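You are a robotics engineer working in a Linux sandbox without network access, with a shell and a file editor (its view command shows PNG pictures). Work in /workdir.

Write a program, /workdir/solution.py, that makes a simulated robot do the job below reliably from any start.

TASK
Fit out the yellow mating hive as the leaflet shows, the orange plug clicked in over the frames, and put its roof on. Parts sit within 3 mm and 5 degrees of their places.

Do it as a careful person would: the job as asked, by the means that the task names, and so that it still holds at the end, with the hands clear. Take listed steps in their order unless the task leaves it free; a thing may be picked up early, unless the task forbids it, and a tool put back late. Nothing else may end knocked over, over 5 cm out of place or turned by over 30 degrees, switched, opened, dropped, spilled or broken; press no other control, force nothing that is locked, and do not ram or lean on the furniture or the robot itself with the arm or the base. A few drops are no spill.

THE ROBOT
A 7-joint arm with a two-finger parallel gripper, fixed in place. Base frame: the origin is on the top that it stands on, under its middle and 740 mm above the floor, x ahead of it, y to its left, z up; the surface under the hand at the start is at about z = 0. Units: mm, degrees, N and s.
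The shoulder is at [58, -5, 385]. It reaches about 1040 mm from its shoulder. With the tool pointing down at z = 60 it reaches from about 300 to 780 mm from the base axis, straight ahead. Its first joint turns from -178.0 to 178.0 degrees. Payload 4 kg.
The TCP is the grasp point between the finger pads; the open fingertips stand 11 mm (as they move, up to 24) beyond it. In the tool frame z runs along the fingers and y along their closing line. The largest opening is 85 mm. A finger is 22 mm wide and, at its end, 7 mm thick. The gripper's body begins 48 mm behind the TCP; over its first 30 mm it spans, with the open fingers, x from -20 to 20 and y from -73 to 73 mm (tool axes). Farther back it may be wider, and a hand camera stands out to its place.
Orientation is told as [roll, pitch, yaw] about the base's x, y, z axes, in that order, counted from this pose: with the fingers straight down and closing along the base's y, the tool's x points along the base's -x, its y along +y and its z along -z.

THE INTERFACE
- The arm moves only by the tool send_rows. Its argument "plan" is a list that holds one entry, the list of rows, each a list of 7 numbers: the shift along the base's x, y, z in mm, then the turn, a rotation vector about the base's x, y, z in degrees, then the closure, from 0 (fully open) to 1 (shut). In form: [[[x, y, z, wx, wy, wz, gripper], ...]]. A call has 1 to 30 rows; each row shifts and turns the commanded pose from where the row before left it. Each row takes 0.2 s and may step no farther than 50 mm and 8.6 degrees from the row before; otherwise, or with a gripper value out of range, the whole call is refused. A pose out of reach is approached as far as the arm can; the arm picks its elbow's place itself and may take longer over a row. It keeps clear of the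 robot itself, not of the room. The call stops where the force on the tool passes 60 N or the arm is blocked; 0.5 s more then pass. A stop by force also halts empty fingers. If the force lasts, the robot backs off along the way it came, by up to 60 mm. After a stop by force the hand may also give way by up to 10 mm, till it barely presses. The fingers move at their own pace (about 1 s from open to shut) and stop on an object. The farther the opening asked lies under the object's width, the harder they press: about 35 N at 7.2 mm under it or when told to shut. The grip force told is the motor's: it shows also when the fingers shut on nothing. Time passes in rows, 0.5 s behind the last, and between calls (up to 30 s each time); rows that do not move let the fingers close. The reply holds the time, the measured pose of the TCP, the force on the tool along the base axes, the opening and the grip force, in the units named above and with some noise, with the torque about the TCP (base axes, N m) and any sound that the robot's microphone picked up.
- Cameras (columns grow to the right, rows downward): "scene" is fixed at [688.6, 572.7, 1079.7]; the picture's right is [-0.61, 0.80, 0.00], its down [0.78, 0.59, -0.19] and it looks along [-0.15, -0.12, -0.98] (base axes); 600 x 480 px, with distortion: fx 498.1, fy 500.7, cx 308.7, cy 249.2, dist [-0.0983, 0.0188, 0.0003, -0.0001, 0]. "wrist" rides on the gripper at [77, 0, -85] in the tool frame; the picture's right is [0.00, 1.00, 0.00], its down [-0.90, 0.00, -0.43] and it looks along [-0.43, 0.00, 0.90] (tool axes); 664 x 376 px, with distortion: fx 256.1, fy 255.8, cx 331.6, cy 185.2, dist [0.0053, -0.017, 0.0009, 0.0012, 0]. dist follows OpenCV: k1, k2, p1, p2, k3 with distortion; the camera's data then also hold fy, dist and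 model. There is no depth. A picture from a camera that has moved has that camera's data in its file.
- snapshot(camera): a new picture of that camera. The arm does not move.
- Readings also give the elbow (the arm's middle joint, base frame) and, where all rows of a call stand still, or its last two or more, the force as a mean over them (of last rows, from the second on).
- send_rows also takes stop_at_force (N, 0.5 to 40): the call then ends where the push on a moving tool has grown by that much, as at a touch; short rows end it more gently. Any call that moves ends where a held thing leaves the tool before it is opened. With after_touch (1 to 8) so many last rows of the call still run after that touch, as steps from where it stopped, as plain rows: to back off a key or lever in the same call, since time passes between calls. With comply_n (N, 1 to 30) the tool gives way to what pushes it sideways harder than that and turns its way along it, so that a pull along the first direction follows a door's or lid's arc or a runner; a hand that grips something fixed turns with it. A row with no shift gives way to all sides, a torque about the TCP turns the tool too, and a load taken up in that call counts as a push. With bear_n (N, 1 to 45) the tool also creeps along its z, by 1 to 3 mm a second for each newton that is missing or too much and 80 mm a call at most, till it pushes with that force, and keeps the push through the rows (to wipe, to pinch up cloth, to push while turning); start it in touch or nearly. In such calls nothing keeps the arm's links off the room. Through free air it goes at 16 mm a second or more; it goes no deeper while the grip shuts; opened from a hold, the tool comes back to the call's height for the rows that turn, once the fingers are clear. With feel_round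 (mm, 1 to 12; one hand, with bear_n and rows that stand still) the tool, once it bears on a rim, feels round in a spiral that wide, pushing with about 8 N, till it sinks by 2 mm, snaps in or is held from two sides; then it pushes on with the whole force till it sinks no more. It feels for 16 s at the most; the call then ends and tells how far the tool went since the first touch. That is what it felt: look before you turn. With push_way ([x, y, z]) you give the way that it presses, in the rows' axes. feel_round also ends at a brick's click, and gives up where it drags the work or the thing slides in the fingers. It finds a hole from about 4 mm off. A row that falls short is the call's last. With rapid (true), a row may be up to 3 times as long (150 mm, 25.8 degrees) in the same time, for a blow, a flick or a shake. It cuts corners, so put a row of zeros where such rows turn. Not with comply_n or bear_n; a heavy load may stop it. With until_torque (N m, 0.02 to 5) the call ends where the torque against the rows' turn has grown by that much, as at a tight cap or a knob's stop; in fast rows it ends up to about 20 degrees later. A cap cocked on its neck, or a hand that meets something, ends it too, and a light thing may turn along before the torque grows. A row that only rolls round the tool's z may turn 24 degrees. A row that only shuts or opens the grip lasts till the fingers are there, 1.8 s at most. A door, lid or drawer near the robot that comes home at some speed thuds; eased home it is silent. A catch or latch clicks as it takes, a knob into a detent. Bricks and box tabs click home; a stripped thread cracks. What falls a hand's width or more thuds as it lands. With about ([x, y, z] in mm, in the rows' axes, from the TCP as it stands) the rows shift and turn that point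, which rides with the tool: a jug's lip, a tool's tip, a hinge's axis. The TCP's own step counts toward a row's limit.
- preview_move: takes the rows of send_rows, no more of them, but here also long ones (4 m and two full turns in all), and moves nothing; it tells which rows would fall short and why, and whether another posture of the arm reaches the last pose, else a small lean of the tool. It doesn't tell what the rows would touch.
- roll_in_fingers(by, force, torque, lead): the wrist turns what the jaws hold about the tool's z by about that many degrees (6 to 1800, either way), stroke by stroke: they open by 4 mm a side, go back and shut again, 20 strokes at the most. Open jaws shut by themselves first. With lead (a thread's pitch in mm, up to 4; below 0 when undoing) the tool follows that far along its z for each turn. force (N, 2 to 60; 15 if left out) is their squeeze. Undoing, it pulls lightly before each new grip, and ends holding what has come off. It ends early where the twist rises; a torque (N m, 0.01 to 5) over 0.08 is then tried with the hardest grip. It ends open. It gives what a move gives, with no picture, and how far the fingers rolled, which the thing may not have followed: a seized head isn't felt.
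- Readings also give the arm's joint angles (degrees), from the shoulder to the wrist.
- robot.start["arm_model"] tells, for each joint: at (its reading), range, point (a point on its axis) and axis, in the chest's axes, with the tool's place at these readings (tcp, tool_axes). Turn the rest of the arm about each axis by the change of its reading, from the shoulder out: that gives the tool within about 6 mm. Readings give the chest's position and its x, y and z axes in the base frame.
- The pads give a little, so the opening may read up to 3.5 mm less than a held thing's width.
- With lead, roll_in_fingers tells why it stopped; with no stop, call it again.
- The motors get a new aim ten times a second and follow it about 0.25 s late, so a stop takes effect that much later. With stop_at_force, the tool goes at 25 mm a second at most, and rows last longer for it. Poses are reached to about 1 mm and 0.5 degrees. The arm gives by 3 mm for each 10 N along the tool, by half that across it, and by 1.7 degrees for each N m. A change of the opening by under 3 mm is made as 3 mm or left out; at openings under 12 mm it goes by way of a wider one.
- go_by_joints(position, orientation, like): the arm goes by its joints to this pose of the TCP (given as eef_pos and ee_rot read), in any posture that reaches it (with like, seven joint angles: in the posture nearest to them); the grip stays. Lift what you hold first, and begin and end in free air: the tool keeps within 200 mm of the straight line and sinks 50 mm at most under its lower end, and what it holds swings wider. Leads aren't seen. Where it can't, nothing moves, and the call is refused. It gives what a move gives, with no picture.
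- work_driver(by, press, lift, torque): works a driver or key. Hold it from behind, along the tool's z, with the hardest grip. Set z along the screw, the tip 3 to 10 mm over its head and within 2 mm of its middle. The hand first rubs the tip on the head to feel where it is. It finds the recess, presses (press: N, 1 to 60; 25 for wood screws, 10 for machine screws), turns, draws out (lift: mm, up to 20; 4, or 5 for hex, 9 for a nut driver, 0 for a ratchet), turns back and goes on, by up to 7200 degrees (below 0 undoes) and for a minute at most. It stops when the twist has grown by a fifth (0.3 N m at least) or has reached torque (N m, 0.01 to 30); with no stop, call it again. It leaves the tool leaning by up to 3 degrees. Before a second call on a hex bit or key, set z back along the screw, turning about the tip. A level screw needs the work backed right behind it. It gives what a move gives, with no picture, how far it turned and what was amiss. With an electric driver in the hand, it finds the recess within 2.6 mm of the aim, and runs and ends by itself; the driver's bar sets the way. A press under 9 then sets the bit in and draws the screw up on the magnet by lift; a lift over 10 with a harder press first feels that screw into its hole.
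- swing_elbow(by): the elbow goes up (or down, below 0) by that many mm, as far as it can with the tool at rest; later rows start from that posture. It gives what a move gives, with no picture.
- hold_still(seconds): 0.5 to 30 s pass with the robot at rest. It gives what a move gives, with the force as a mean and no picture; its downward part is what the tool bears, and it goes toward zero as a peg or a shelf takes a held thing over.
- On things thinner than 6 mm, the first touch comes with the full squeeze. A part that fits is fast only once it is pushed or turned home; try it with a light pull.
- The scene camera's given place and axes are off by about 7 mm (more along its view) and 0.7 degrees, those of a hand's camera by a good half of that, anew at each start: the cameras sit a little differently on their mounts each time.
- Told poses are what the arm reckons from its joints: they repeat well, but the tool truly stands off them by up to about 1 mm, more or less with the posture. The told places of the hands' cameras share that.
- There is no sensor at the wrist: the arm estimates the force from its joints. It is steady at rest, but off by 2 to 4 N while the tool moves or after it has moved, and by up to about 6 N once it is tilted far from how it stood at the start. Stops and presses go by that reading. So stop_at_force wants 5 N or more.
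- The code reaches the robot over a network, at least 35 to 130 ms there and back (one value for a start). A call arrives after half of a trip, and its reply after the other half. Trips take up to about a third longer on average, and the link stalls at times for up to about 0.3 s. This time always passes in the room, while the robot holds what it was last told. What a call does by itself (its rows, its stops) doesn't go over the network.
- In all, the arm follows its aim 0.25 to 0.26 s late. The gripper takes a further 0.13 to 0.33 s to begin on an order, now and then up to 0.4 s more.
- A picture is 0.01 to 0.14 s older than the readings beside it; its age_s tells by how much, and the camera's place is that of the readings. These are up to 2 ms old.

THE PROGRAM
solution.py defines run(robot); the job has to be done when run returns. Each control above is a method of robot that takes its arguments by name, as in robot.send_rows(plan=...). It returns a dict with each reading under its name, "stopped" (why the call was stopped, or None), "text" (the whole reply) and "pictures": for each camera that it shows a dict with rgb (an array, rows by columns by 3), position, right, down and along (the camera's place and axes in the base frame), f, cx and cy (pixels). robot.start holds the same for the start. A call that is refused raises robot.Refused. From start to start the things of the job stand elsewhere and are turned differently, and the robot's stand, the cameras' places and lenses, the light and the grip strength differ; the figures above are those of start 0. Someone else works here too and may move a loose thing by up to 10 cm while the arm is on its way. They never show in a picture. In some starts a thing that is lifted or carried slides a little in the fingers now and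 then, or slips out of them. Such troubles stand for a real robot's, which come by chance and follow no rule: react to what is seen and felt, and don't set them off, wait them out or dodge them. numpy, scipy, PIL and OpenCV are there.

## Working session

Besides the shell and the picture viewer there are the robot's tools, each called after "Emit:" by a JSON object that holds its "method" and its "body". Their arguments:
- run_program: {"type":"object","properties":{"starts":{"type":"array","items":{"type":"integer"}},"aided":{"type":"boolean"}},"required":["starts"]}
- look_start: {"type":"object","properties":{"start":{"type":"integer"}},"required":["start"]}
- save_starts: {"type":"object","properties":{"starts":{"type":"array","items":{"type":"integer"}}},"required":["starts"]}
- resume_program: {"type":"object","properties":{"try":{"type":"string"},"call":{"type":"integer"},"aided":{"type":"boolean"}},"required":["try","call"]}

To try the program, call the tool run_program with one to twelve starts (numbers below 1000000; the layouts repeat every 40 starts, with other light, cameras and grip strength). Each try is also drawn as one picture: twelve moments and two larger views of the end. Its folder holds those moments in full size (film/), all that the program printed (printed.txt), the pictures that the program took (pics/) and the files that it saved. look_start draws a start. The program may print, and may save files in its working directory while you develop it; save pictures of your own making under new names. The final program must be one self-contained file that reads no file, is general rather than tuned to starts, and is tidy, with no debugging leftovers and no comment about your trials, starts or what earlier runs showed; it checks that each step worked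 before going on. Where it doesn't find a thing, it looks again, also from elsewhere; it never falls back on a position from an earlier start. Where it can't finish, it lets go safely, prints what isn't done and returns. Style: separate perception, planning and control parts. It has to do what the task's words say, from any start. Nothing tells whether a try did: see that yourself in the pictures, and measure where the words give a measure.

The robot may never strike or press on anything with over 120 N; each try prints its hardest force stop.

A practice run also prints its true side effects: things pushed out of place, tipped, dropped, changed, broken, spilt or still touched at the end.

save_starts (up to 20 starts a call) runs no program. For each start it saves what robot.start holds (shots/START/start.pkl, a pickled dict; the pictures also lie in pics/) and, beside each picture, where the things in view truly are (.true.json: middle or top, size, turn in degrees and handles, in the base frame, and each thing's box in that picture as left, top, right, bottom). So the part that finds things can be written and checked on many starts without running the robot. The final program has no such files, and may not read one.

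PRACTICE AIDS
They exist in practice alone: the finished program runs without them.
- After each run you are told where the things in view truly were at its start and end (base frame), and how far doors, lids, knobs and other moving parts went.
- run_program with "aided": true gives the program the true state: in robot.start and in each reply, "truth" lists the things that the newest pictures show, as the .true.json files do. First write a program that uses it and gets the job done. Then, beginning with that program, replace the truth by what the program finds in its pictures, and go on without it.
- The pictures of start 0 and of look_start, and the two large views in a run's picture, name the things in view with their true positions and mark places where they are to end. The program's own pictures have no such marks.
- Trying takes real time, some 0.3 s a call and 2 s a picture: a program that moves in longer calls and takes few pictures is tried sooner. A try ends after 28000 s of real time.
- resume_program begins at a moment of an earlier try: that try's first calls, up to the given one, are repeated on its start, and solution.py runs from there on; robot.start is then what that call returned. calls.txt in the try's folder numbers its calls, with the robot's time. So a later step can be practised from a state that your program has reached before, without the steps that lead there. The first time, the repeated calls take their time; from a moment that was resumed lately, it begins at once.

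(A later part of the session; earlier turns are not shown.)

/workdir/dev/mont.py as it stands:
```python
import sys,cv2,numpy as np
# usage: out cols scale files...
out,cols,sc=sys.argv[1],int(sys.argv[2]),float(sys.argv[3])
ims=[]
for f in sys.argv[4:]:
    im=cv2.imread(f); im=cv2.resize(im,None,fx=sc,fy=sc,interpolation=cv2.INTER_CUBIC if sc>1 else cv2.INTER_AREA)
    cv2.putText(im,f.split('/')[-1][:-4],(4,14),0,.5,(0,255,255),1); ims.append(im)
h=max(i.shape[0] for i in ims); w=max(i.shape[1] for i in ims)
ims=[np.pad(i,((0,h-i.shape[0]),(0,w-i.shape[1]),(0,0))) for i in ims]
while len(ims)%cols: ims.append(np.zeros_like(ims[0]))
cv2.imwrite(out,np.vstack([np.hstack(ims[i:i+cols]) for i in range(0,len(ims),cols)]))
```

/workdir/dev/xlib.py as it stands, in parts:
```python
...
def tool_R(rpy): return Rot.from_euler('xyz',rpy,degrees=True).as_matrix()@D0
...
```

View /workdir/view/a.png

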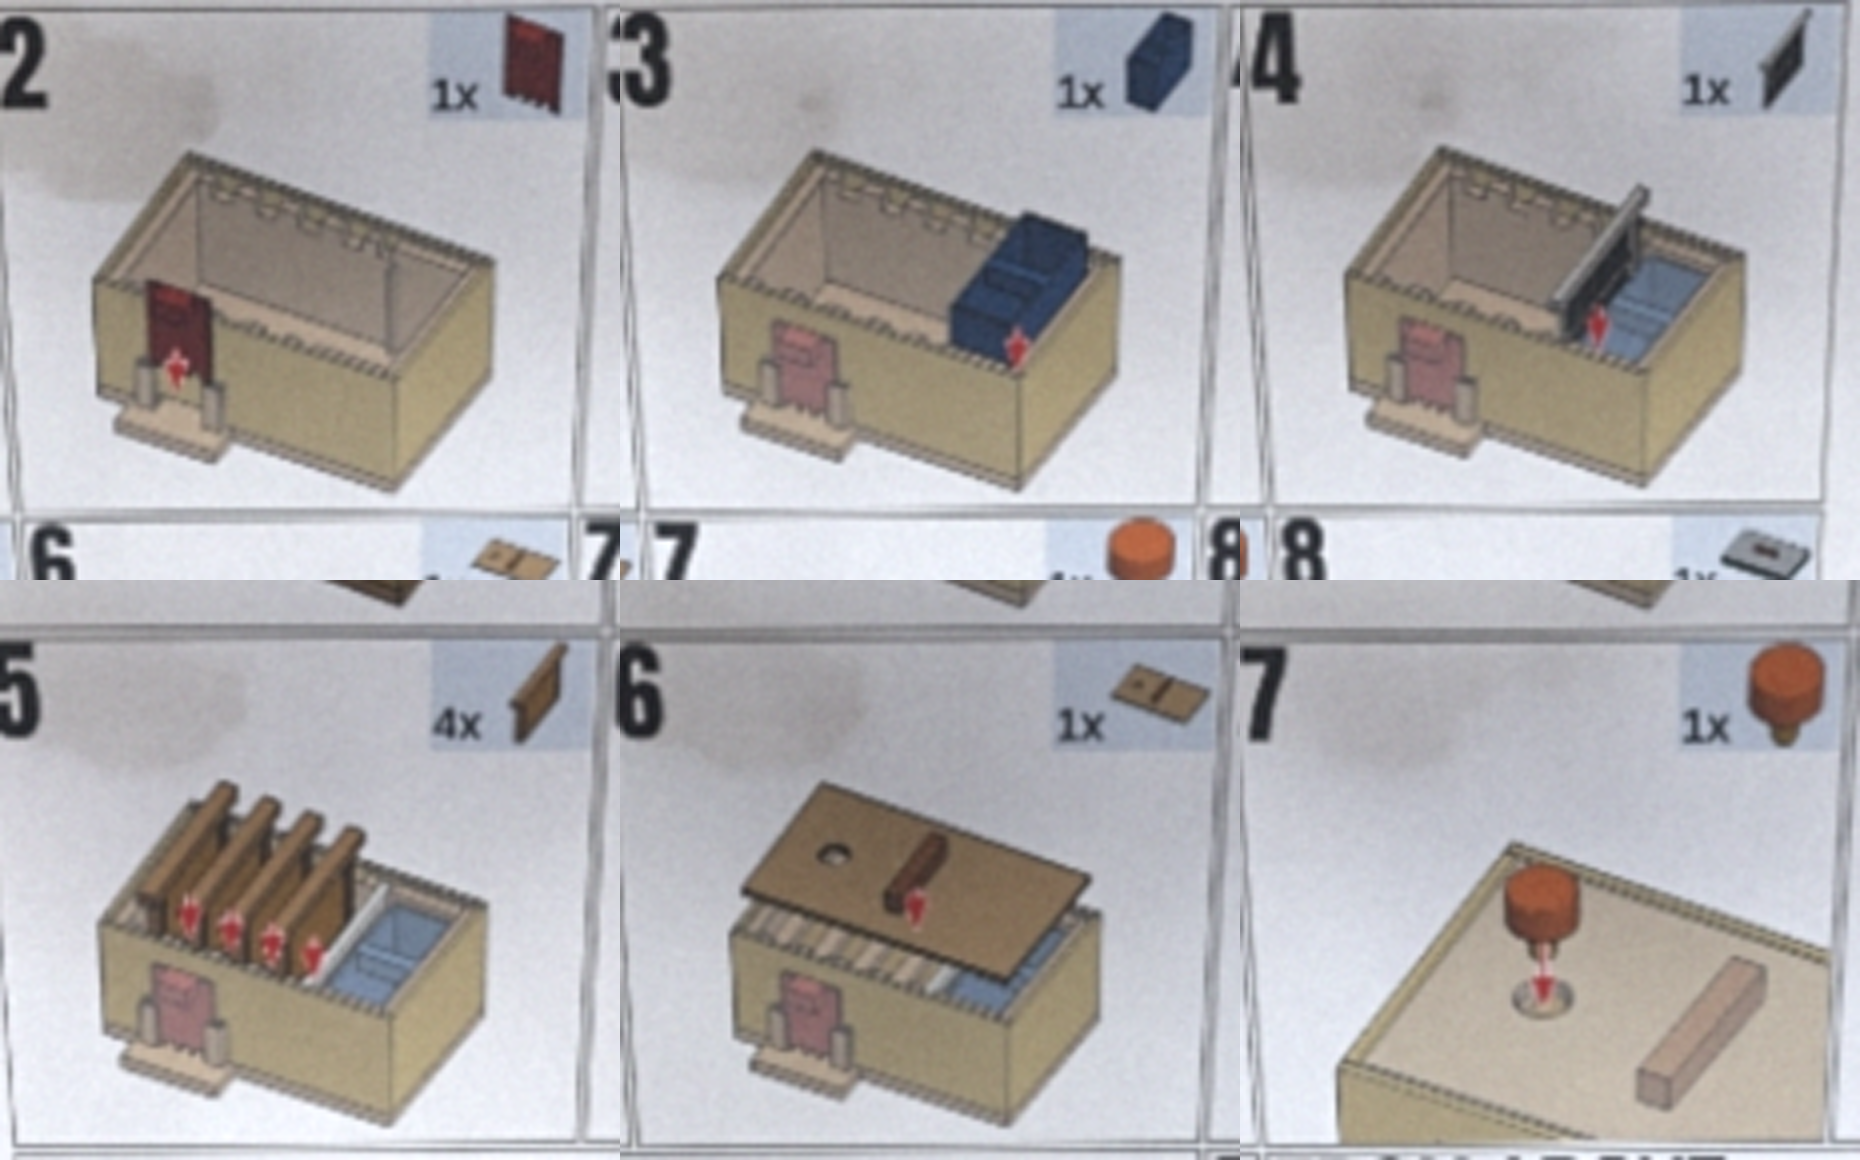

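Emit:
{"method": "run_program", "body": {"starts": [1], "aided": true}}

```text
start 1: the program ran to its end; ended at 150 s after 108 calls; force stops 0; side effects: none; picture: runs/005_start1/film.png
truly, at the start (base frame, mm): yellow mating hive middle [507.0, 445.0, 57.0], turned -174.0 degrees; little comb frame middle [302.0, 510.0, 51.0], turned -176.0 degrees; little comb frame middle [262.0, 508.0, 51.0], turned -176.0 degrees; little comb frame middle [222.0, 505.0, 51.0], turned -176.0 degrees; little comb frame middle [182.0, 502.0, 51.0], turned -176.0 degrees; white queen excluder middle [144.0, 500.0, 55.0], turned -176.0 degrees; red entrance gate middle [157.0, 303.0, 3.0], turned -120.0 degrees; blue bee feeder middle [332.0, 370.0, 45.0], turned -1.0 degrees; plywood crown board middle [843.0, 312.0, 12.0], turned -178.0 degrees; tin hive roof middle [805.0, 510.0, 31.0], turned -179.0 degrees; orange cell plug middle [560.0, 286.0, 14.0], turned 115.0 degrees; wooden plug rest middle [230.0, 295.0, 12.0], turned 180.0 degrees; slotted frame holder middle [206.0, 504.0, 15.0], turned -176.0 degrees; hive leaflet middle [517.0, 91.0, 133.0], turned 177.0 degrees
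truly, at the end (base frame, mm): yellow mating hive middle [507.0, 446.0, 57.0], turned -174.0 degrees; little comb frame middle [302.0, 510.0, 51.0], turned -176.0 degrees; little comb frame middle [262.0, 508.0, 51.0], turned -176.0 degrees; little comb frame middle [222.0, 505.0, 51.0], turned -176.0 degrees; little comb frame middle [182.0, 502.0, 51.0], turned -176.0 degrees; white queen excluder middle [144.0, 500.0, 55.0], turned -176.0 degrees; red entrance gate middle [157.0, 303.0, 3.0], turned -120.0 degrees; blue bee feeder middle [332.0, 370.0, 45.0], turned -1.0 degrees; plywood crown board middle [843.0, 312.0, 12.0], turned -178.0 degrees; tin hive roof middle [805.0, 510.0, 31.0], turned -179.0 degrees; orange cell plug middle [560.0, 286.0, 14.0], turned 115.0 degrees; hive leaflet middle [517.0, 91.0, 133.0], turned 177.0 degrees; wooden plug rest middle [230.0, 295.0, 12.0], turned 180.0 degrees
8.1 -189.7  -16.7] time: 140.5
eef_pos: [599.2, 298.5, 191.0]
ee_rot: [-1.4, 21.3, 20.8]
force: [1.6, -2.3, -2.4]
wrist_torque: [0.16, 0.38, -0.24]
gripper_width: 85.2
gripper_force: 0.1
joint angles: [28.1, 82.4, -13.7, 1.2, 12.1, 117.8, 172.2]
elbow: [430.0, 191.9, 442.1]
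out of reach, approached as far as the arm can: row 1 (row 1: joint 4, 6 at its end (1 is at the shoulder); short by 36.0 mm and 3.0 degrees)
joints allow a turn about the tool's z of: [340.0, 0.0]
chest position: [0.0, -0.0, 384.8]
chest axes: [[1.0, 0.0, 0.0], [0.0, 1.0, 0.0], [0.0, 0.0, 1.0]]
roof0 [599.2, 298.5, 191.0] [-1.4, 21.3, 20.8] [28.1, 82.4, -13.7, 1.2, 12.1, 117.8, 172.2] 140.5
off [  0.    0.2 -28.7] time: 143.0
eef_pos: [599.2, 298.7, 201.3]
ee_rot: [-1.4, 21.0, 20.8]
force: [0.5, -1.1, -2.9]
wrist_torque: [0.1, 0.26, -0.37]
gripper_width: 85.2
gripper_force: 0.2
joint angles: [28.1, 81.5, -13.6, 1.2, 12.1, 118.4, 172.2]
elbow: [429.0, 191.0, 448.0]
out of reach, approached as far as the arm can: row 1 (row 1: joint 4, 6 at its end (1 is at the shoulder); short by 29.0 mm and 0.0 degrees)
joints allow a turn about the tool's z of: [340.0, 0.0]
chest position: [0.0, -0.0, 384.8]
chest axes: [[1.0, 0.0, 0.0], [0.0, 1.0, 0.0], [0.0, 0.0, 1.0]]
off [-130.8 -166.4  -28. ] time: 144.5
eef_pos: [601.3, 301.5, 202.0]
ee_rot: [-1.3, 20.4, 20.9]
force: [0.1, -1.2, -2.3]
wrist_torque: [0.09, 0.1, -0.34]
gripper_width: 85.2
gripper_force: 0.0
joint angles: [28.1, 80.8, -13.7, 2.5, 12.0, 117.1, 171.9]
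elbow: [429.1, 191.0, 454.1]
out of reach, approached as far as the arm can: row 1 (row 1: joint 4, 6 at its end (1 is at the shoulder); short by 32.0 mm and 5.0 degrees)
joints allow a turn about the tool's z of: [340.0, 0.0]
chest position: [0.0, -0.0, 384.8]
chest axes: [[1.0, 0.0, 0.0], [0.0, 1.0, 0.0], [0.0, 0.0, 1.0]]
off [-103.9 -130.2    7.6] time: 149.6
eef_pos: [628.2, 337.7, 199.1]
ee_rot: [-0.8, 12.1, 23.3]
force: [0.0, -0.5, -1.2]
wrist_torque: [0.1, -0.14, -0.27]
gripper_width: 85.2
gripper_force: 0.0
joint angles: [30.4, 80.2, 12.0, 1.2, -12.7, 110.8, 173.0]
elbow: [419.9, 205.2, 456.0]
out of reach, approached as far as the arm can: row 2 (row 2: joint 4 at its end (1 is at the shoulder); short by 26.0 mm and 4.0 degrees)
joints allow a turn about the tool's z of: [350.0, 0.0]
chest position: [0.0, -0.0, 384.8]
chest axes: [[1.0, 0.0, 0.0], [0.0, 1.0, 0.0], [0.0, 0.0, 1.0]]
roof1 [628.2, 337.7, 199.1] [-0.8, 12.1, 23.3] [30.4, 80.2, 12.0, 1.2, -12.7, 110.8, 173.0] 149.6
```

```bash
cd /workdir; grep -E "^(gate|rest|hold|feed|hive|plug|board|roof|STOP|off|out of)" runs/005_start1/printed.txt | cut -c1-170; R=runs/005_start1; python3 - <<'EOF'
import cv2,numpy as np
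ims=[]
for n in ['gate0','gate1','gate2','gate3','rest0','rest1']:
    im=cv2.imread(f'/workdir/runs/005_start1/x_{n}.png')[95:275,232:432]
    ims.append(cv2.resize(im,None,fx=3,fy=3,interpolation=cv2.INTER_CUBIC))
cv2.imwrite('/workdir/view/a.png',np.vstack([np.hstack(ims[:3]),np.hstack(ims[3:])]))
EOF
python3 dev/mont.py view/b.png 3 1 $R/x_hold*.png $R/x_feed*.png $R/x_hive*.png $R/x_plug0.png
```

```text
gate0 [158.4, 306.7, 76.5] [0.1, 0.1, 60.0] [67.9, 42.3, -5.3, 130.4, 25.1, 8.3, 143.2] 5.0
gate1 [153.3, 305.9, 76.0] [0.0, -0.1, 149.9] [27.0, 96.7, -93.3, 129.4, 93.1, 96.6, 173.8] 11.7
off [-7.3  3.8 -0.4] time: 14.4
out of reach, approached as far as the arm can: row 2 (row 2: joint 6, 7 at its end (1 is at the shoulder); short by 1.0 mm and 8.0 degrees)
off [ -8.6   3.1 153.3] time: 15.3
out of reach, approached as far as the arm can: row 1 (row 1: joint 6, 7 at its end (1 is at the shoulder); short by 7.0 mm and 7.0 degrees)
gate2 [151.7, 304.2, 229.7] [-0.1, 0.0, 158.2] [34.3, 90.2, -123.5, 123.6, 70.1, 117.5, 175.4] 15.3
gate3 [174.1, 331.6, 67.6] [-0.2, 25.4, 59.6] [30.4, 86.5, -76.3, 97.6, 64.8, 86.7, 115.9] 21.6
rest0 [234.4, 294.8, 80.0] [0.0, 0.3, -0.1] [18.3, 66.2, -64.2, 125.2, 82.8, 55.9, 44.3] 27.8
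rest1 [263.5, 295.2, 61.7] [-0.3, 25.7, -0.3] [2.4, 83.6, -71.7, 104.3, 60.9, 66.2, 84.5] 32.8
hold0 [205.0, 536.6, 199.3] [-0.4, 25.5, 93.4] [63.2, 77.2, -70.6, 39.5, 64.3, 113.4, 172.9] 39.0
hold1 [208.8, 481.9, 172.3] [0.1, 0.2, 93.8] [36.3, 71.5, -80.9, 90.8, 71.2, 81.2, 149.6] 42.9
hold2 [104.9, 499.3, 152.1] [-0.1, 0.0, 3.7] [51.6, 62.1, -63.5, 92.5, 60.4, 65.6, 52.8] 48.6
hold3 [144.4, 502.5, 129.5] [-0.3, 25.6, 3.7] [35.8, 77.5, -72.8, 80.9, 48.4, 69.0, 79.2] 53.0
hold4 [211.3, 437.0, 164.8] [0.1, -19.4, 93.9] [19.2, 71.9, -84.7, 118.7, 90.5, 62.9, 133.4] 59.3
feed0 [323.0, 370.3, 155.6] [-0.1, 0.0, -0.2] [16.1, 63.8, -71.6, 102.1, 66.3, 68.4, 70.6] 65.1
feed1 [332.5, 360.9, 155.1] [0.1, -0.1, 89.7] [12.2, 75.2, -85.6, 102.6, 76.3, 82.6, 156.4] 70.8
feed2 [333.1, 403.1, 149.9] [-0.1, 25.6, 89.9] [35.9, 78.3, -74.6, 68.8, 68.1, 105.3, 167.9] 74.9
off [-137.6  -60.9   -1.5] time: 77.5
out of reach, approached as far as the arm can: row 2 (row 2: joint 6, 7 at its end (1 is at the shoulder); short by 39.0 mm and 1.0 degrees)
off [-136.4  -59.9   -1.7] time: 78.4
out of reach, approached as far as the arm can: row 1 (row 1: joint 6, 7 at its end (1 is at the shoulder); short by 36.0 mm and 1.0 degrees)
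hive0 [367.2, 417.8, 228.4] [-0.6, 25.2, 90.5] [37.1, 76.2, -83.7, 58.2, 73.6, 117.2, 175.4] 78.4
off [-132.1  -10.1   -0.4] time: 80.2
out of reach, approached as far as the arm can: row 1 (row 1: joint 6, 7 at its end (1 is at the shoulder); short by 26.0 mm and 4.0 degrees)
off [-122.3  -10.8   14.1] time: 81.0
out of reach, approached as far as the arm can: row 1 (row 1: joint 6, 7 at its end (1 is at the shoulder); short by 24.0 mm and 4.0 degrees)
hive1 [386.6, 416.6, 227.7] [-0.9, 20.8, 90.7] [33.3, 78.6, -91.4, 61.2, 79.8, 117.4, 175.4] 81.0
hive2 [488.6, 443.1, 213.9] [0.0, -0.2, 6.2] [21.2, 71.2, -77.2, 60.8, 67.6, 88.4, 106.7] 86.1
hive3 [509.3, 411.7, 230.1] [0.1, 25.3, -83.8] [-1.6, 66.9, -75.7, 81.3, 53.9, 57.2, 25.5] 91.4
off [-3.4 -9.5  0.3] time: 94.6
out of reach, approached as far as the arm can: row 4 (row 4: joint 4 at its end (1 is at the shoulder); short by 10.0 mm and 2.0 degrees)
hive4 [547.3, 546.3, 163.1] [0.4, 0.2, -84.0] [48.0, 83.6, -62.0, 2.0, 61.9, 95.0, 46.2] 96.4
off [ -0.9  -1.4 -66.8] time: 97.4
out of reach, approached as far as the arm can: row 1 (row 1: joint 4 at its end (1 is at the shoulder); short by 33.0 mm and 0.0 degrees)
hive5 [551.6, 506.9, 162.2] [-0.2, 20.6, -84.0] [16.5, 76.5, -70.8, 56.1, 57.4, 64.1, 30.4] 100.6
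plug0 [567.3, 288.9, 72.5] [0.4, 0.1, 25.2] [0.4, 83.1, -75.4, 74.1, 78.8, 77.8, 132.8] 107.1
plug1 [564.1, 278.7, 73.6] [-0.1, 0.0, -65.0] [1.2, 76.1, -63.6, 76.3, 68.8, 68.8, 44.7] 113.5
off [-3.9 -2.6  0.1] time: 118.5
out of reach, approached as far as the arm can: row 11 (row 11: joint 6 at its end (1 is at the shoulder); short by 2.0 mm and 6.0 degrees)
off [-1.8 -0.8 37.4] time: 120.0
out of reach, approached as far as the arm can: row 4 (row 4: joint 4 at its end (1 is at the shoulder); short by 38.0 mm and 3.0 degrees)
plug2 [588.0, 299.1, 111.5] [-0.9, 24.5, 21.6] [27.6, 89.1, -49.6, 3.6, 46.6, 112.9, 170.9] 120.0
off [  0.7  -1.2 -59.4] time: 128.2
out of reach, approached as far as the arm can: row 2 (row 2: joint 4, 6 at its end (1 is at the shoulder); short by 20.0 mm and 1.0 degrees)
off [-224.7  -13.9  -58.5] time: 129.7
out of reach, approached as far as the arm can: row 1 (row 1: joint 4, 6 at its end (1 is at the shoulder); short by 36.0 mm and 4.0 degrees)
off [-224.  -14.   30.] time: 131.6
out of reach, approached as far as the arm can: row 1 (row 1: joint 4, 6 at its end (1 is at the shoulder); short by 37.0 mm and 5.0 degrees)
board0 [592.7, 297.1, 171.6] [-1.1, 23.3, 21.0] [28.0, 84.2, -13.4, 1.2, 11.3, 117.9, 172.3] 131.6
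off [  0.9   0.  -49.8] time: 133.8
out of reach, approached as far as the arm can: row 1 (row 1: joint 4, 6 at its end (1 is at the shoulder); short by 21.0 mm and 0.0 degrees)
off [-254.   -15.4  -49.3] time: 134.8
out of reach, approached as far as the arm can: row 1 (row 1: joint 4, 6 at its end (1 is at the shoulder); short by 35.0 mm and 3.0 degrees)
off [-252.2  -16.1   16.8] time: 136.5
out of reach, approached as far as the arm can: row 1 (row 1: joint 4, 6 at its end (1 is at the shoulder); short by 34.0 mm and 3.0 degrees)
board1 [597.1, 296.1, 180.4] [-0.8, 22.4, 21.0] [27.8, 83.4, -14.0, 1.2, 11.9, 117.8, 172.5] 136.5
off [  0.9   0.6 -38.7] time: 138.2
out of reach, approached as far as the arm can: row 1 (row 1: joint 4, 6 at its end (1 is at the shoulder); short by 14.0 mm and 1.0 degrees)
off [-168.1 -189.7  -39.1] time: 139.6
out of reach, approached as far as the arm can: row 1 (row 1: joint 4, 6 at its end (1 is at the shoulder); short by 35.0 mm and 3.0 degrees)
off [-168.1 -189.7  -16.7] time: 140.5
out of reach, approached as far as the arm can: row 1 (row 1: joint 4, 6 at its end (1 is at the shoulder); short by 36.0 mm and 3.0 degrees)
roof0 [599.2, 298.5, 191.0] [-1.4, 21.3, 20.8] [28.1, 82.4, -13.7, 1.2, 12.1, 117.8, 172.2] 140.5
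off [  0.    0.2 -28.7] time: 143.0
out of reach, approached as far as the arm can: row 1 (row 1: joint 4, 6 at its end (1 is at the shoulder); short by 29.0 mm and 0.0 degrees)
off [-130.8 -166.4  -28. ] time: 144.5
out of reach, approached as far as the arm can: row 1 (row 1: joint 4, 6 at its end (1 is at the shoulder); short by 32.0 mm and 5.0 degrees)
off [-103.9 -130.2    7.6] time: 149.6
out of reach, approached as far as the arm can: row 2 (row 2: joint 4 at its end (1 is at the shoulder); short by 26.0 mm and 4.0 degrees)
roof1 [628.2, 337.7, 199.1] [-0.8, 12.1, 23.3] [30.4, 80.2, 12.0, 1.2, -12.7, 110.8, 173.0] 149.6
```

View /workdir/view/a.png

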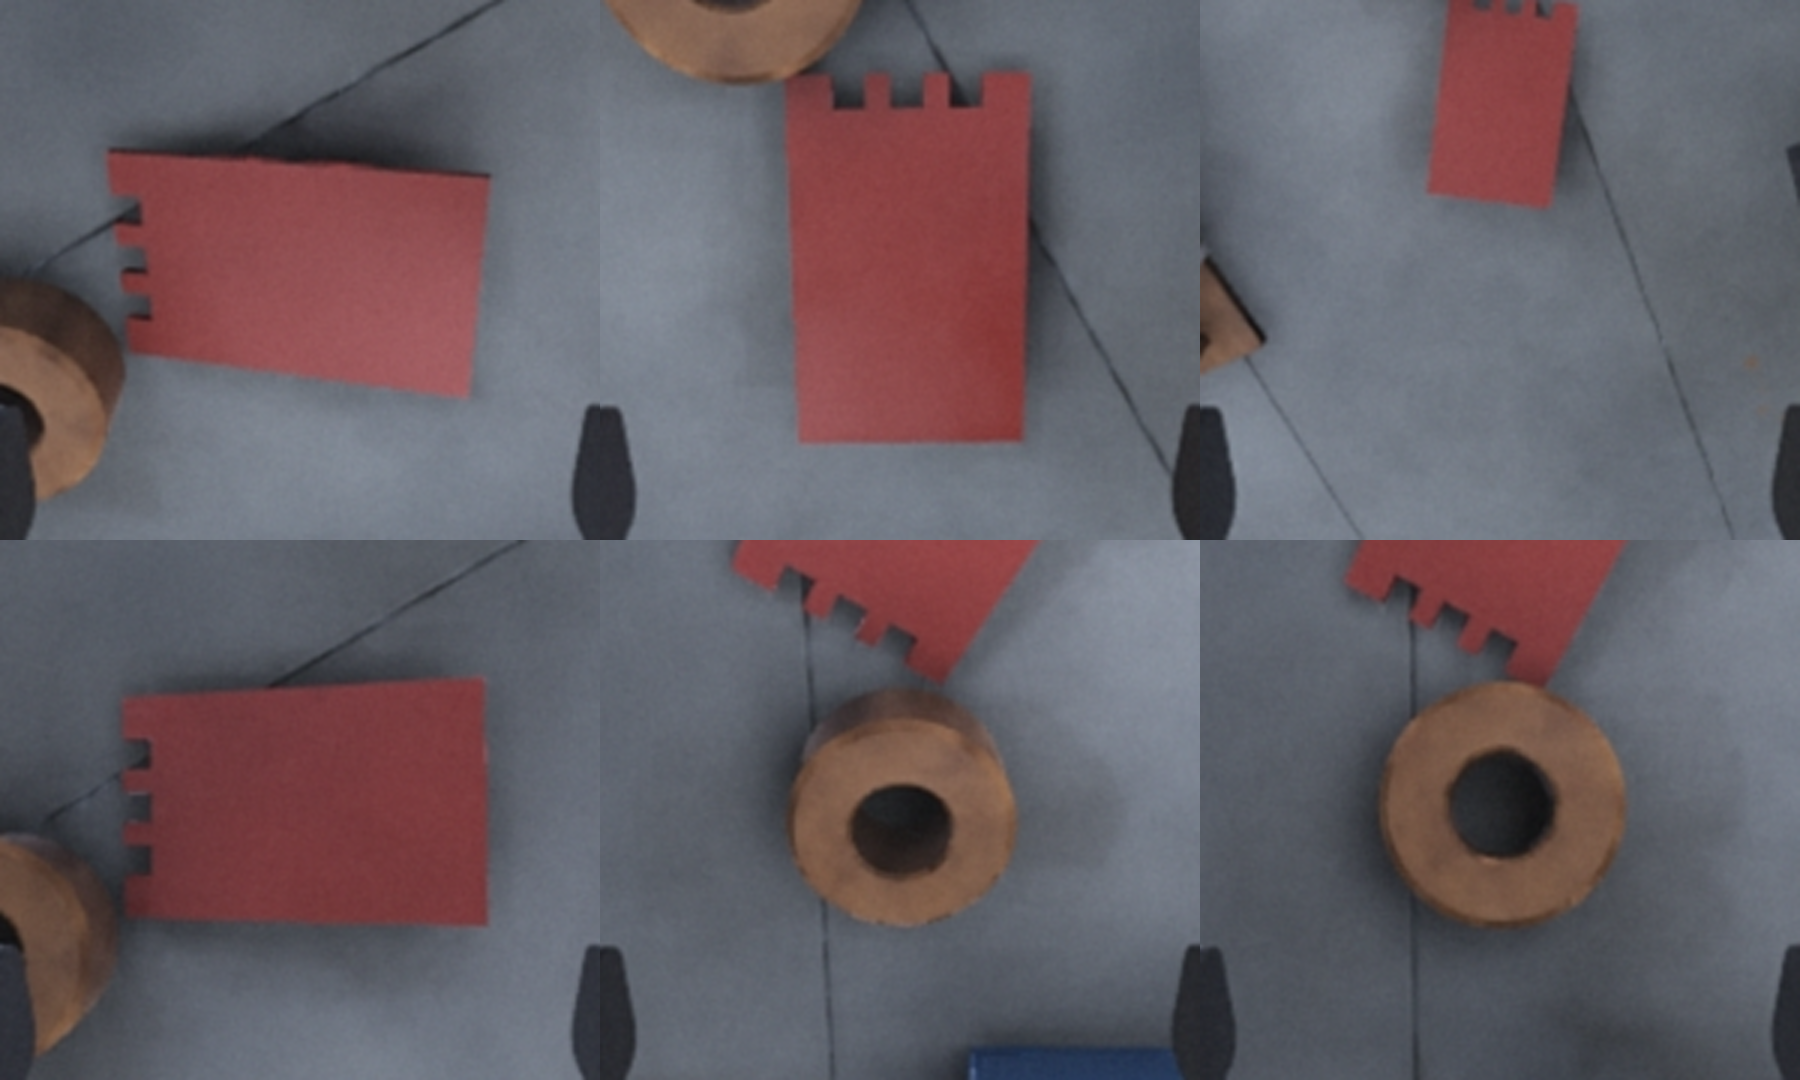

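View /workdir/view/b.png

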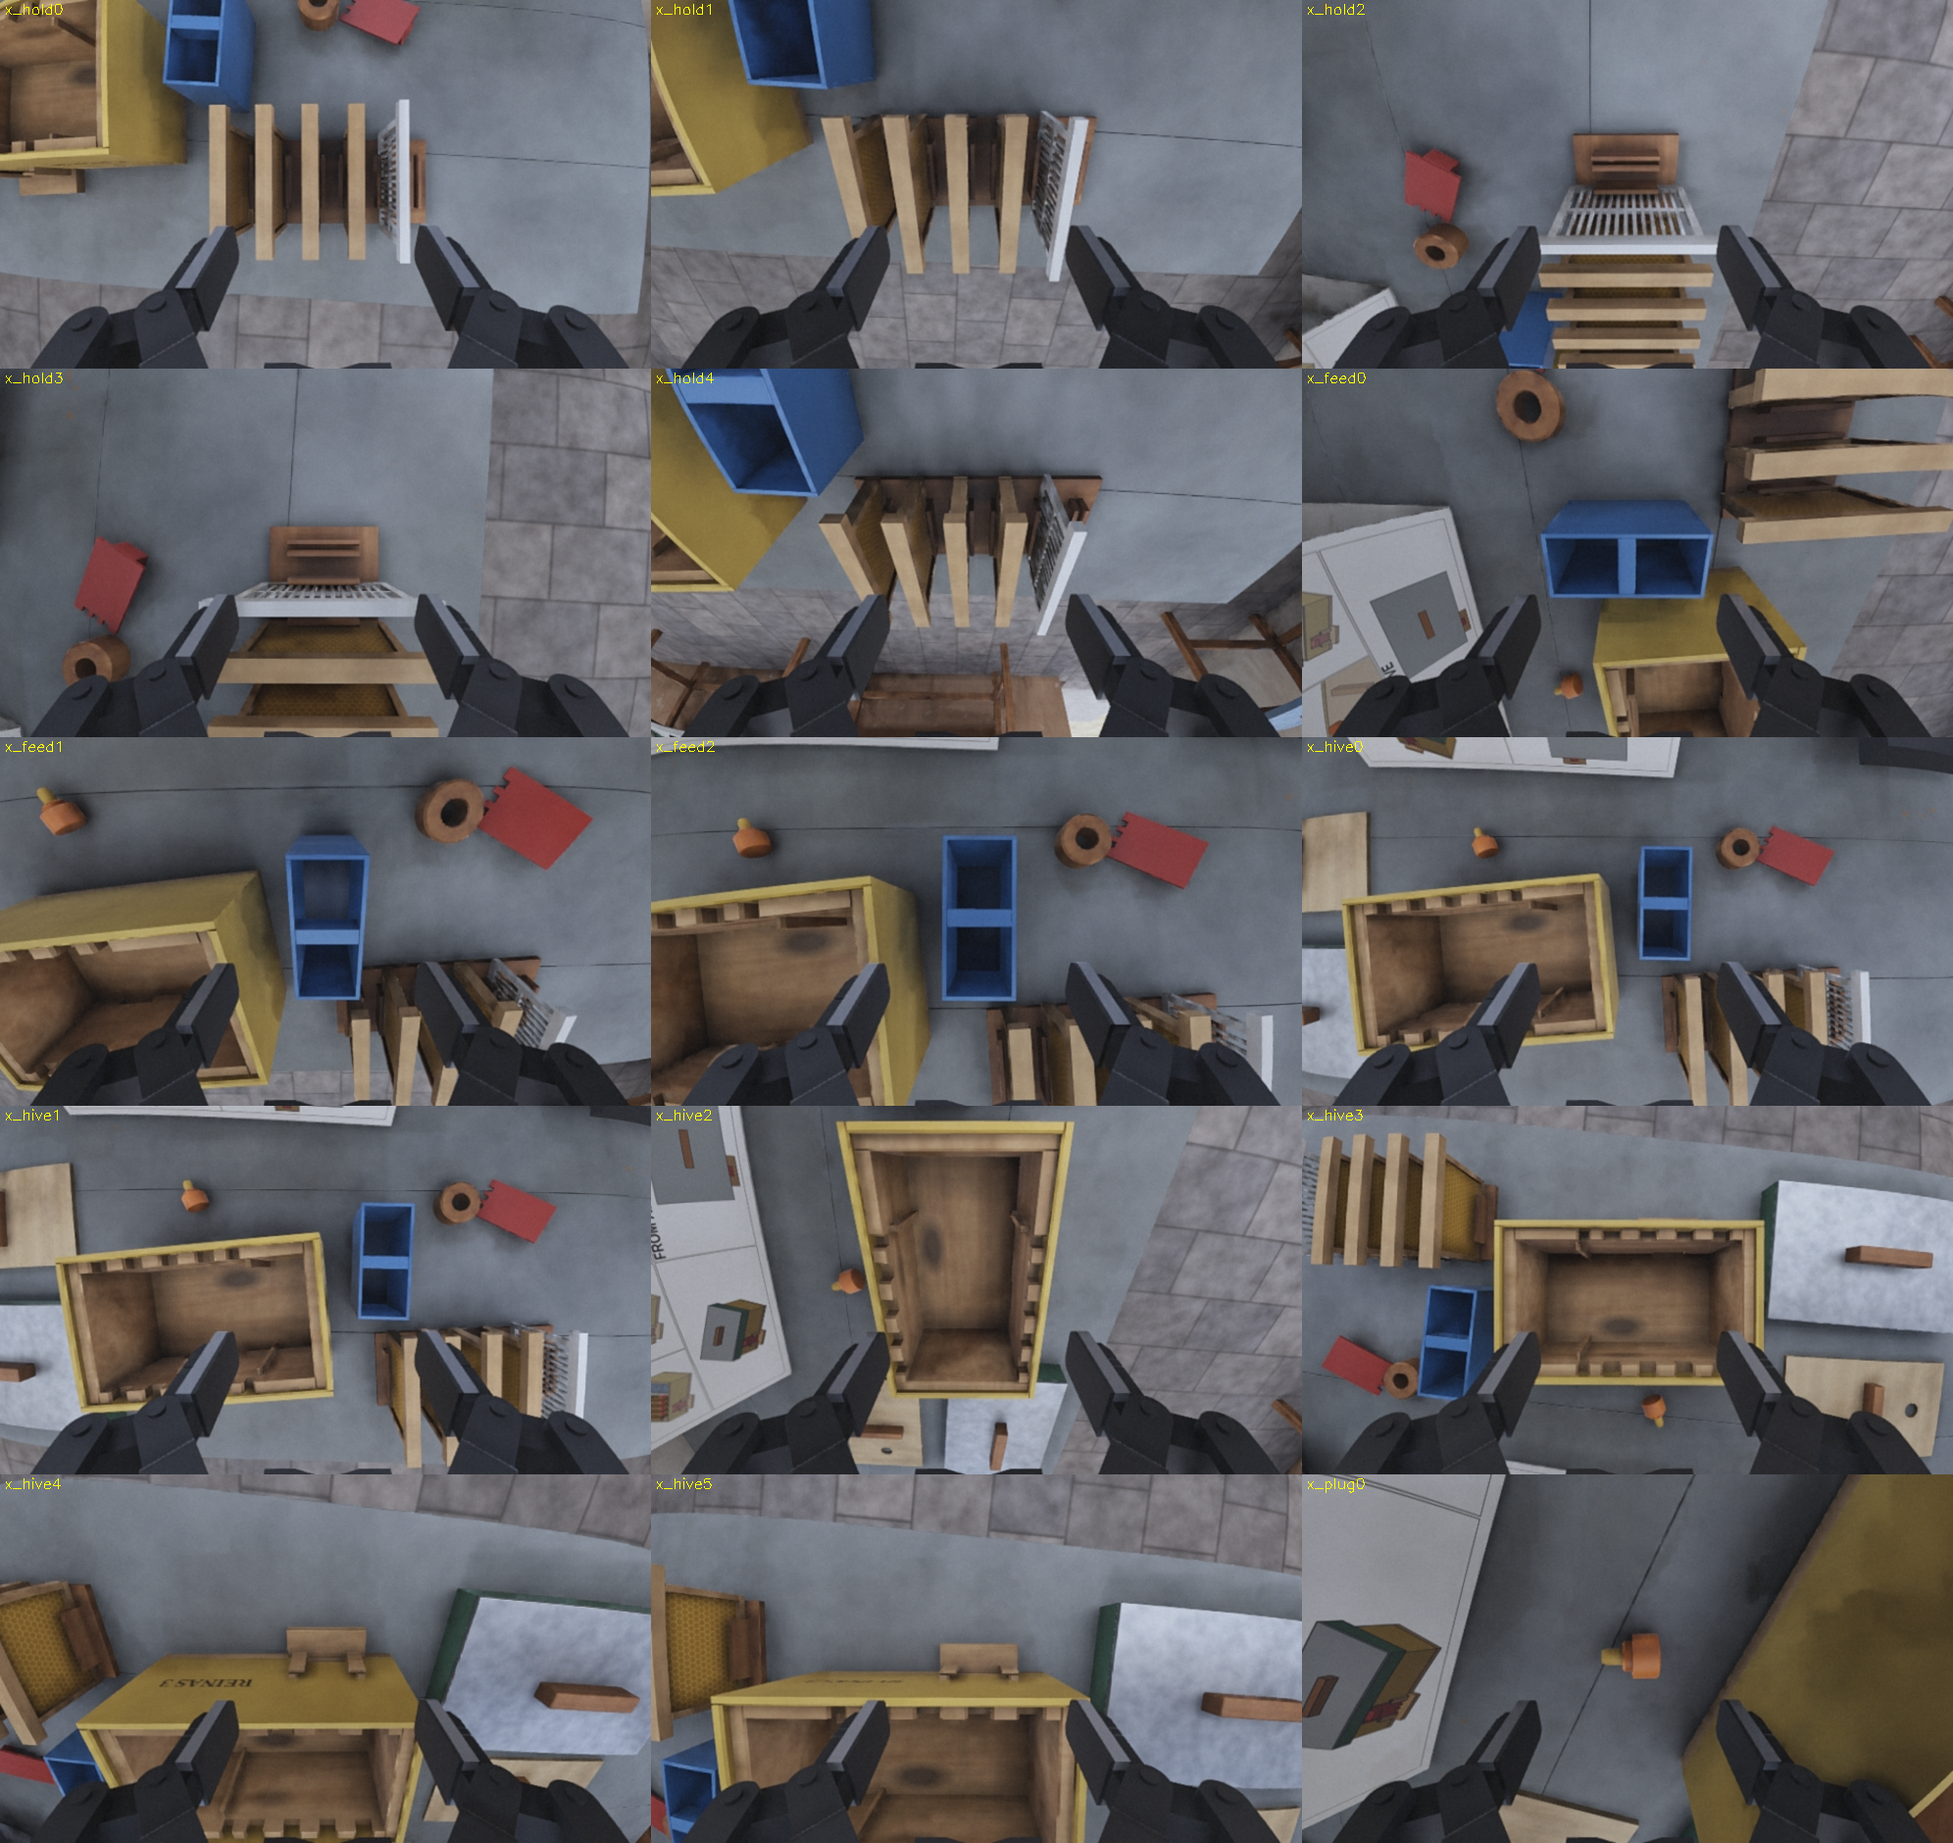

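```bash
cd /workdir; cat > dev/kin_test.py <<'EOF'
import pickle,glob,numpy as np
from scipy.spatial.transform import Rotation as Rot
import sys; sys.path.insert(0,'dev')
from xlib import *
np.set_printoptions(precision=2,suppress=True,linewidth=150)
for s in (0,1,10):
    st=pickle.load(open(f'shots/{s}/start.pkl','rb')); m=st['arm_model']
    P=np.array(m['point']);A=np.array(m['axis']);A/=np.linalg.norm(A,axis=1)[:,None];at=np.array(m['at'])
    def fk(q):
        R=np.eye(3);t=np.zeros(3);pts=[];ax=[]
        for i in range(7):
            pts.append(R@P[i]+t);ax.append(R@A[i])
            Ri=Rot.from_rotvec(A[i]*(q[i]-at[i]),degrees=True).as_matrix()
            t=t+R@(P[i]-Ri@P[i]);R=R@Ri
        return R@np.array(m['tcp'])+t+[0,0,384.8],R@np.array(m['tool_axes']).T,np.array(pts)+[0,0,384.8],np.array(ax)
    p,R,pts,ax=fk(np.zeros(7)); print(p,R,np.hstack([pts,ax]),sep='\n')
for f in sorted(glob.glob('runs/005_start1/x_*.pkl'))[::3]:
    r=pickle.load(open(f,'rb')); p,R,_,_=fk(r['joint angles'])
    pic=r['pictures']['wrist']; Rt=tool_R(r['ee_rot'])
    print(p-r['eef_pos'],Rot.from_matrix(R@Rt.T).as_rotvec(degrees=True), Rt.T@(pic['position']-r['eef_pos']), (Rt.T@pic['along']*100))
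print({k:v for k,v in pic.items() if k!='rgb'})
for s in range(0,40,5):
    st=pickle.load(open(f'shots/{s}/start.pkl','rb')); pic=st['pictures']['wrist']; Rt=tool_R(st['ee_rot'])
    print(s,Rt.T@(pic['position']-st['eef_pos']),100*Rt.T@pic['along'],100*Rt.T@pic['right'],pic['f'],pic['fy'],pic['cx'],pic['cy'],pic['dist']*100,pic['rgb'].shape)
EOF
python3 dev/kin_test.py
```

```text
[  59.93    1.48 1429.51]
[[-1.  0. -0.]
 [-0. -1. -0.]
 [-0. -0.  1.]]
[[  60.      0.    256.5     0.      0.      1.  ]
 [  60.01   -5.37  384.8    -0.      1.      0.  ]
 [  60.02  -11.73  595.21    0.      0.     -1.  ]
 [  59.94   -5.33  805.59   -0.      1.      0.  ]
 [  59.97    1.03 1014.06    0.      0.     -1.  ]
 [  59.9     1.16 1120.01   -0.      1.      0.  ]
 [  59.9     1.41 1287.51    0.      0.     -1.  ]]
[  60.1     1.3  1429.45]
[[-1.  0.  0.]
 [-0. -1. -0.]
 [ 0. -0.  1.]]
[[  60.      0.    256.5     0.      0.      1.  ]
 [  60.01   -5.39  384.8    -0.      1.      0.  ]
 [  59.93  -11.76  595.23    0.      0.     -1.  ]
 [  60.02   -5.4   805.63   -0.      1.      0.  ]
 [  60.09    0.97 1014.08   -0.      0.     -1.  ]
 [  60.06    1.16 1119.95   -0.      1.      0.  ]
 [  60.06    1.33 1287.45   -0.      0.     -1.  ]]
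[  59.99    1.37 1429.45]
[[-1.  0. -0.]
 [-0. -1. -0.]
 [-0. -0.  1.]]
[[  60.      0.    256.5     0.      0.      1.  ]
 [  60.01   -5.36  384.8     0.      1.      0.  ]
 [  60.02  -11.78  595.2    -0.      0.     -1.  ]
 [  60.     -5.4   805.57    0.      1.     -0.  ]
 [  60.01    0.98 1013.95    0.     -0.     -1.  ]
 [  59.94    1.13 1119.95   -0.      1.      0.  ]
 [  59.99    1.33 1287.45    0.      0.     -1.  ]]Traceback (most recent call last):
  File "/workdir/dev/kin_test.py", line 18, in <module>
    r=pickle.load(open(f,'rb')); p,R,_,_=fk(r['joint angles'])
                                            ~^^^^^^^^^^^^^^^^
KeyError: 'joint angles'
```

```bash
cd /workdir; python3 - <<'EOF'
import pickle,glob
r=pickle.load(open('runs/005_start1/x_gate0.pkl','rb')); print(r.keys()); print(r['text']); print({k:v for k,v in r['pictures']['wrist'].items() if k!='rgb'}); print(r['truth'][:2])
import sys; sys.path.insert(0,'dev')
from xlib import *
np.set_printoptions(precision=2,suppress=True,linewidth=150)
for s in range(0,40,5):
    st=pickle.load(open(f'shots/{s}/start.pkl','rb')); pic=st['pictures']['wrist']; Rt=tool_R(st['ee_rot'])
    print(s,Rt.T@(pic['position']-st['eef_pos']),100*Rt.T@pic['along'],100*Rt.T@pic['right'],pic['f'],pic['fy'],pic['cx'],pic['cy'],pic['dist']*100,pic['rgb'].shape)
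EOF
cat runs/005_start1/pics/00[2-9]*.json | head -c 800; ls runs/005_start1/film
```

```text
dict_keys(['stopped', 'text', 'taken', 'truth', 'pictures'])
taken
{'position': array([120.7, 240.9, 160.8]), 'right': array([-8.66e-01,  5.00e-01,  7.00e-04]), 'down': array([0.4518, 0.7822, 0.4291]), 'along': array([ 0.2139,  0.3719, -0.9033]), 'f': 256.1, 'cx': 331.6, 'cy': 185.2, 'fy': 255.8, 'dist': array([ 0.0053, -0.017 ,  0.0009,  0.0012,  0.    ]), 'model': 'radial', 'age_s': 0.034}
[{'name': 'yellow mating hive', 'centre': [507.0, 445.0, 57.0], 'size': [242.0, 178.0, 114.0], 'yaw': -174.0, 'tilt': 0, 'foot_top_z': [0.0, 114.0]}, {'name': 'little comb frame', 'centre': [302.0, 510.0, 51.0], 'size': [14.0, 134.0, 86.0], 'yaw': -176.0, 'tilt': 0, 'foot_top_z': [8.0, 94.0]}]
0 [ 75.85   0.   -84.03] [-42.95   0.06  90.32] [ -0.08 100.    -0.11] 256.1 255.8 331.6 185.2 [ 0.53 -1.7   0.09  0.12  0.  ] (376, 664, 3)
5 [ 77.3   0.3 -84. ] [-43.18  -0.01  90.2 ] [  0.07 100.     0.05] 256.1 255.8 331.6 185.2 [ 0.53 -1.7   0.09  0.12  0.  ] (376, 664, 3)
10 [ 76.6  -0.6 -84.5] [-43.02  -0.09  90.27] [ -0.02 100.     0.09] 256.1 255.8 331.6 185.2 [ 0.53 -1.7   0.09  0.12  0.  ] (376, 664, 3)
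15 [ 76.2  -0.2 -84.1] [-43.02  -0.07  90.27] [ -0.13 100.     0.01] 256.1 255.8 331.6 185.2 [ 0.53 -1.7   0.09  0.12  0.  ] (376, 664, 3)
20 [ 76.8   0.5 -84.2] [-43.22  -0.03  90.18] [ -0.03 100.     0.03] 256.1 255.8 331.6 185.2 [ 0.53 -1.7   0.09  0.12  0.  ] (376, 664, 3)
25 [ 76.9    0.55 -84.  ] [-43.06   0.1   90.26] [ -0.23 100.    -0.21] 256.1 255.8 331.6 185.2 [ 0.53 -1.7   0.09  0.12  0.  ] (376, 664, 3)
30 [ 77.5   0.2 -84.4] [-43.23  -0.01  90.17] [ -0.26 100.    -0.1 ] 256.1 255.8 331.6 185.2 [ 0.53 -1.7   0.09  0.12  0.  ] (376, 664, 3)
35 [ 76.95   0.59 -84.34] [-42.93  -0.11  90.32] [  0.06 100.     0.15] 256.1 255.8 331.6 185.2 [ 0.53 -1.7   0.09  0.12  0.  ] (376, 664, 3)
{"position": [120.7, 240.9, 160.8], "right": [-0.866, 0.5, 0.0007], "down": [0.4518, 0.7822, 0.4291], "along": [0.2139, 0.3719, -0.9033], "f": 256.1, "cx": 331.6, "cy": 185.2, "fy": 255.8, "dist": [0.0053, -0.017, 0.0009, 0.0012, 0], "model": "radial", "age_s": 0.034}00_0s.png
01_12s.png
02_26s.png
03_44s.png
04_58s.png
05_69s.png
06_80s.png
07_91s.png
08_102s.png
09_120s.png
10_136s.png
11_150s.png
```

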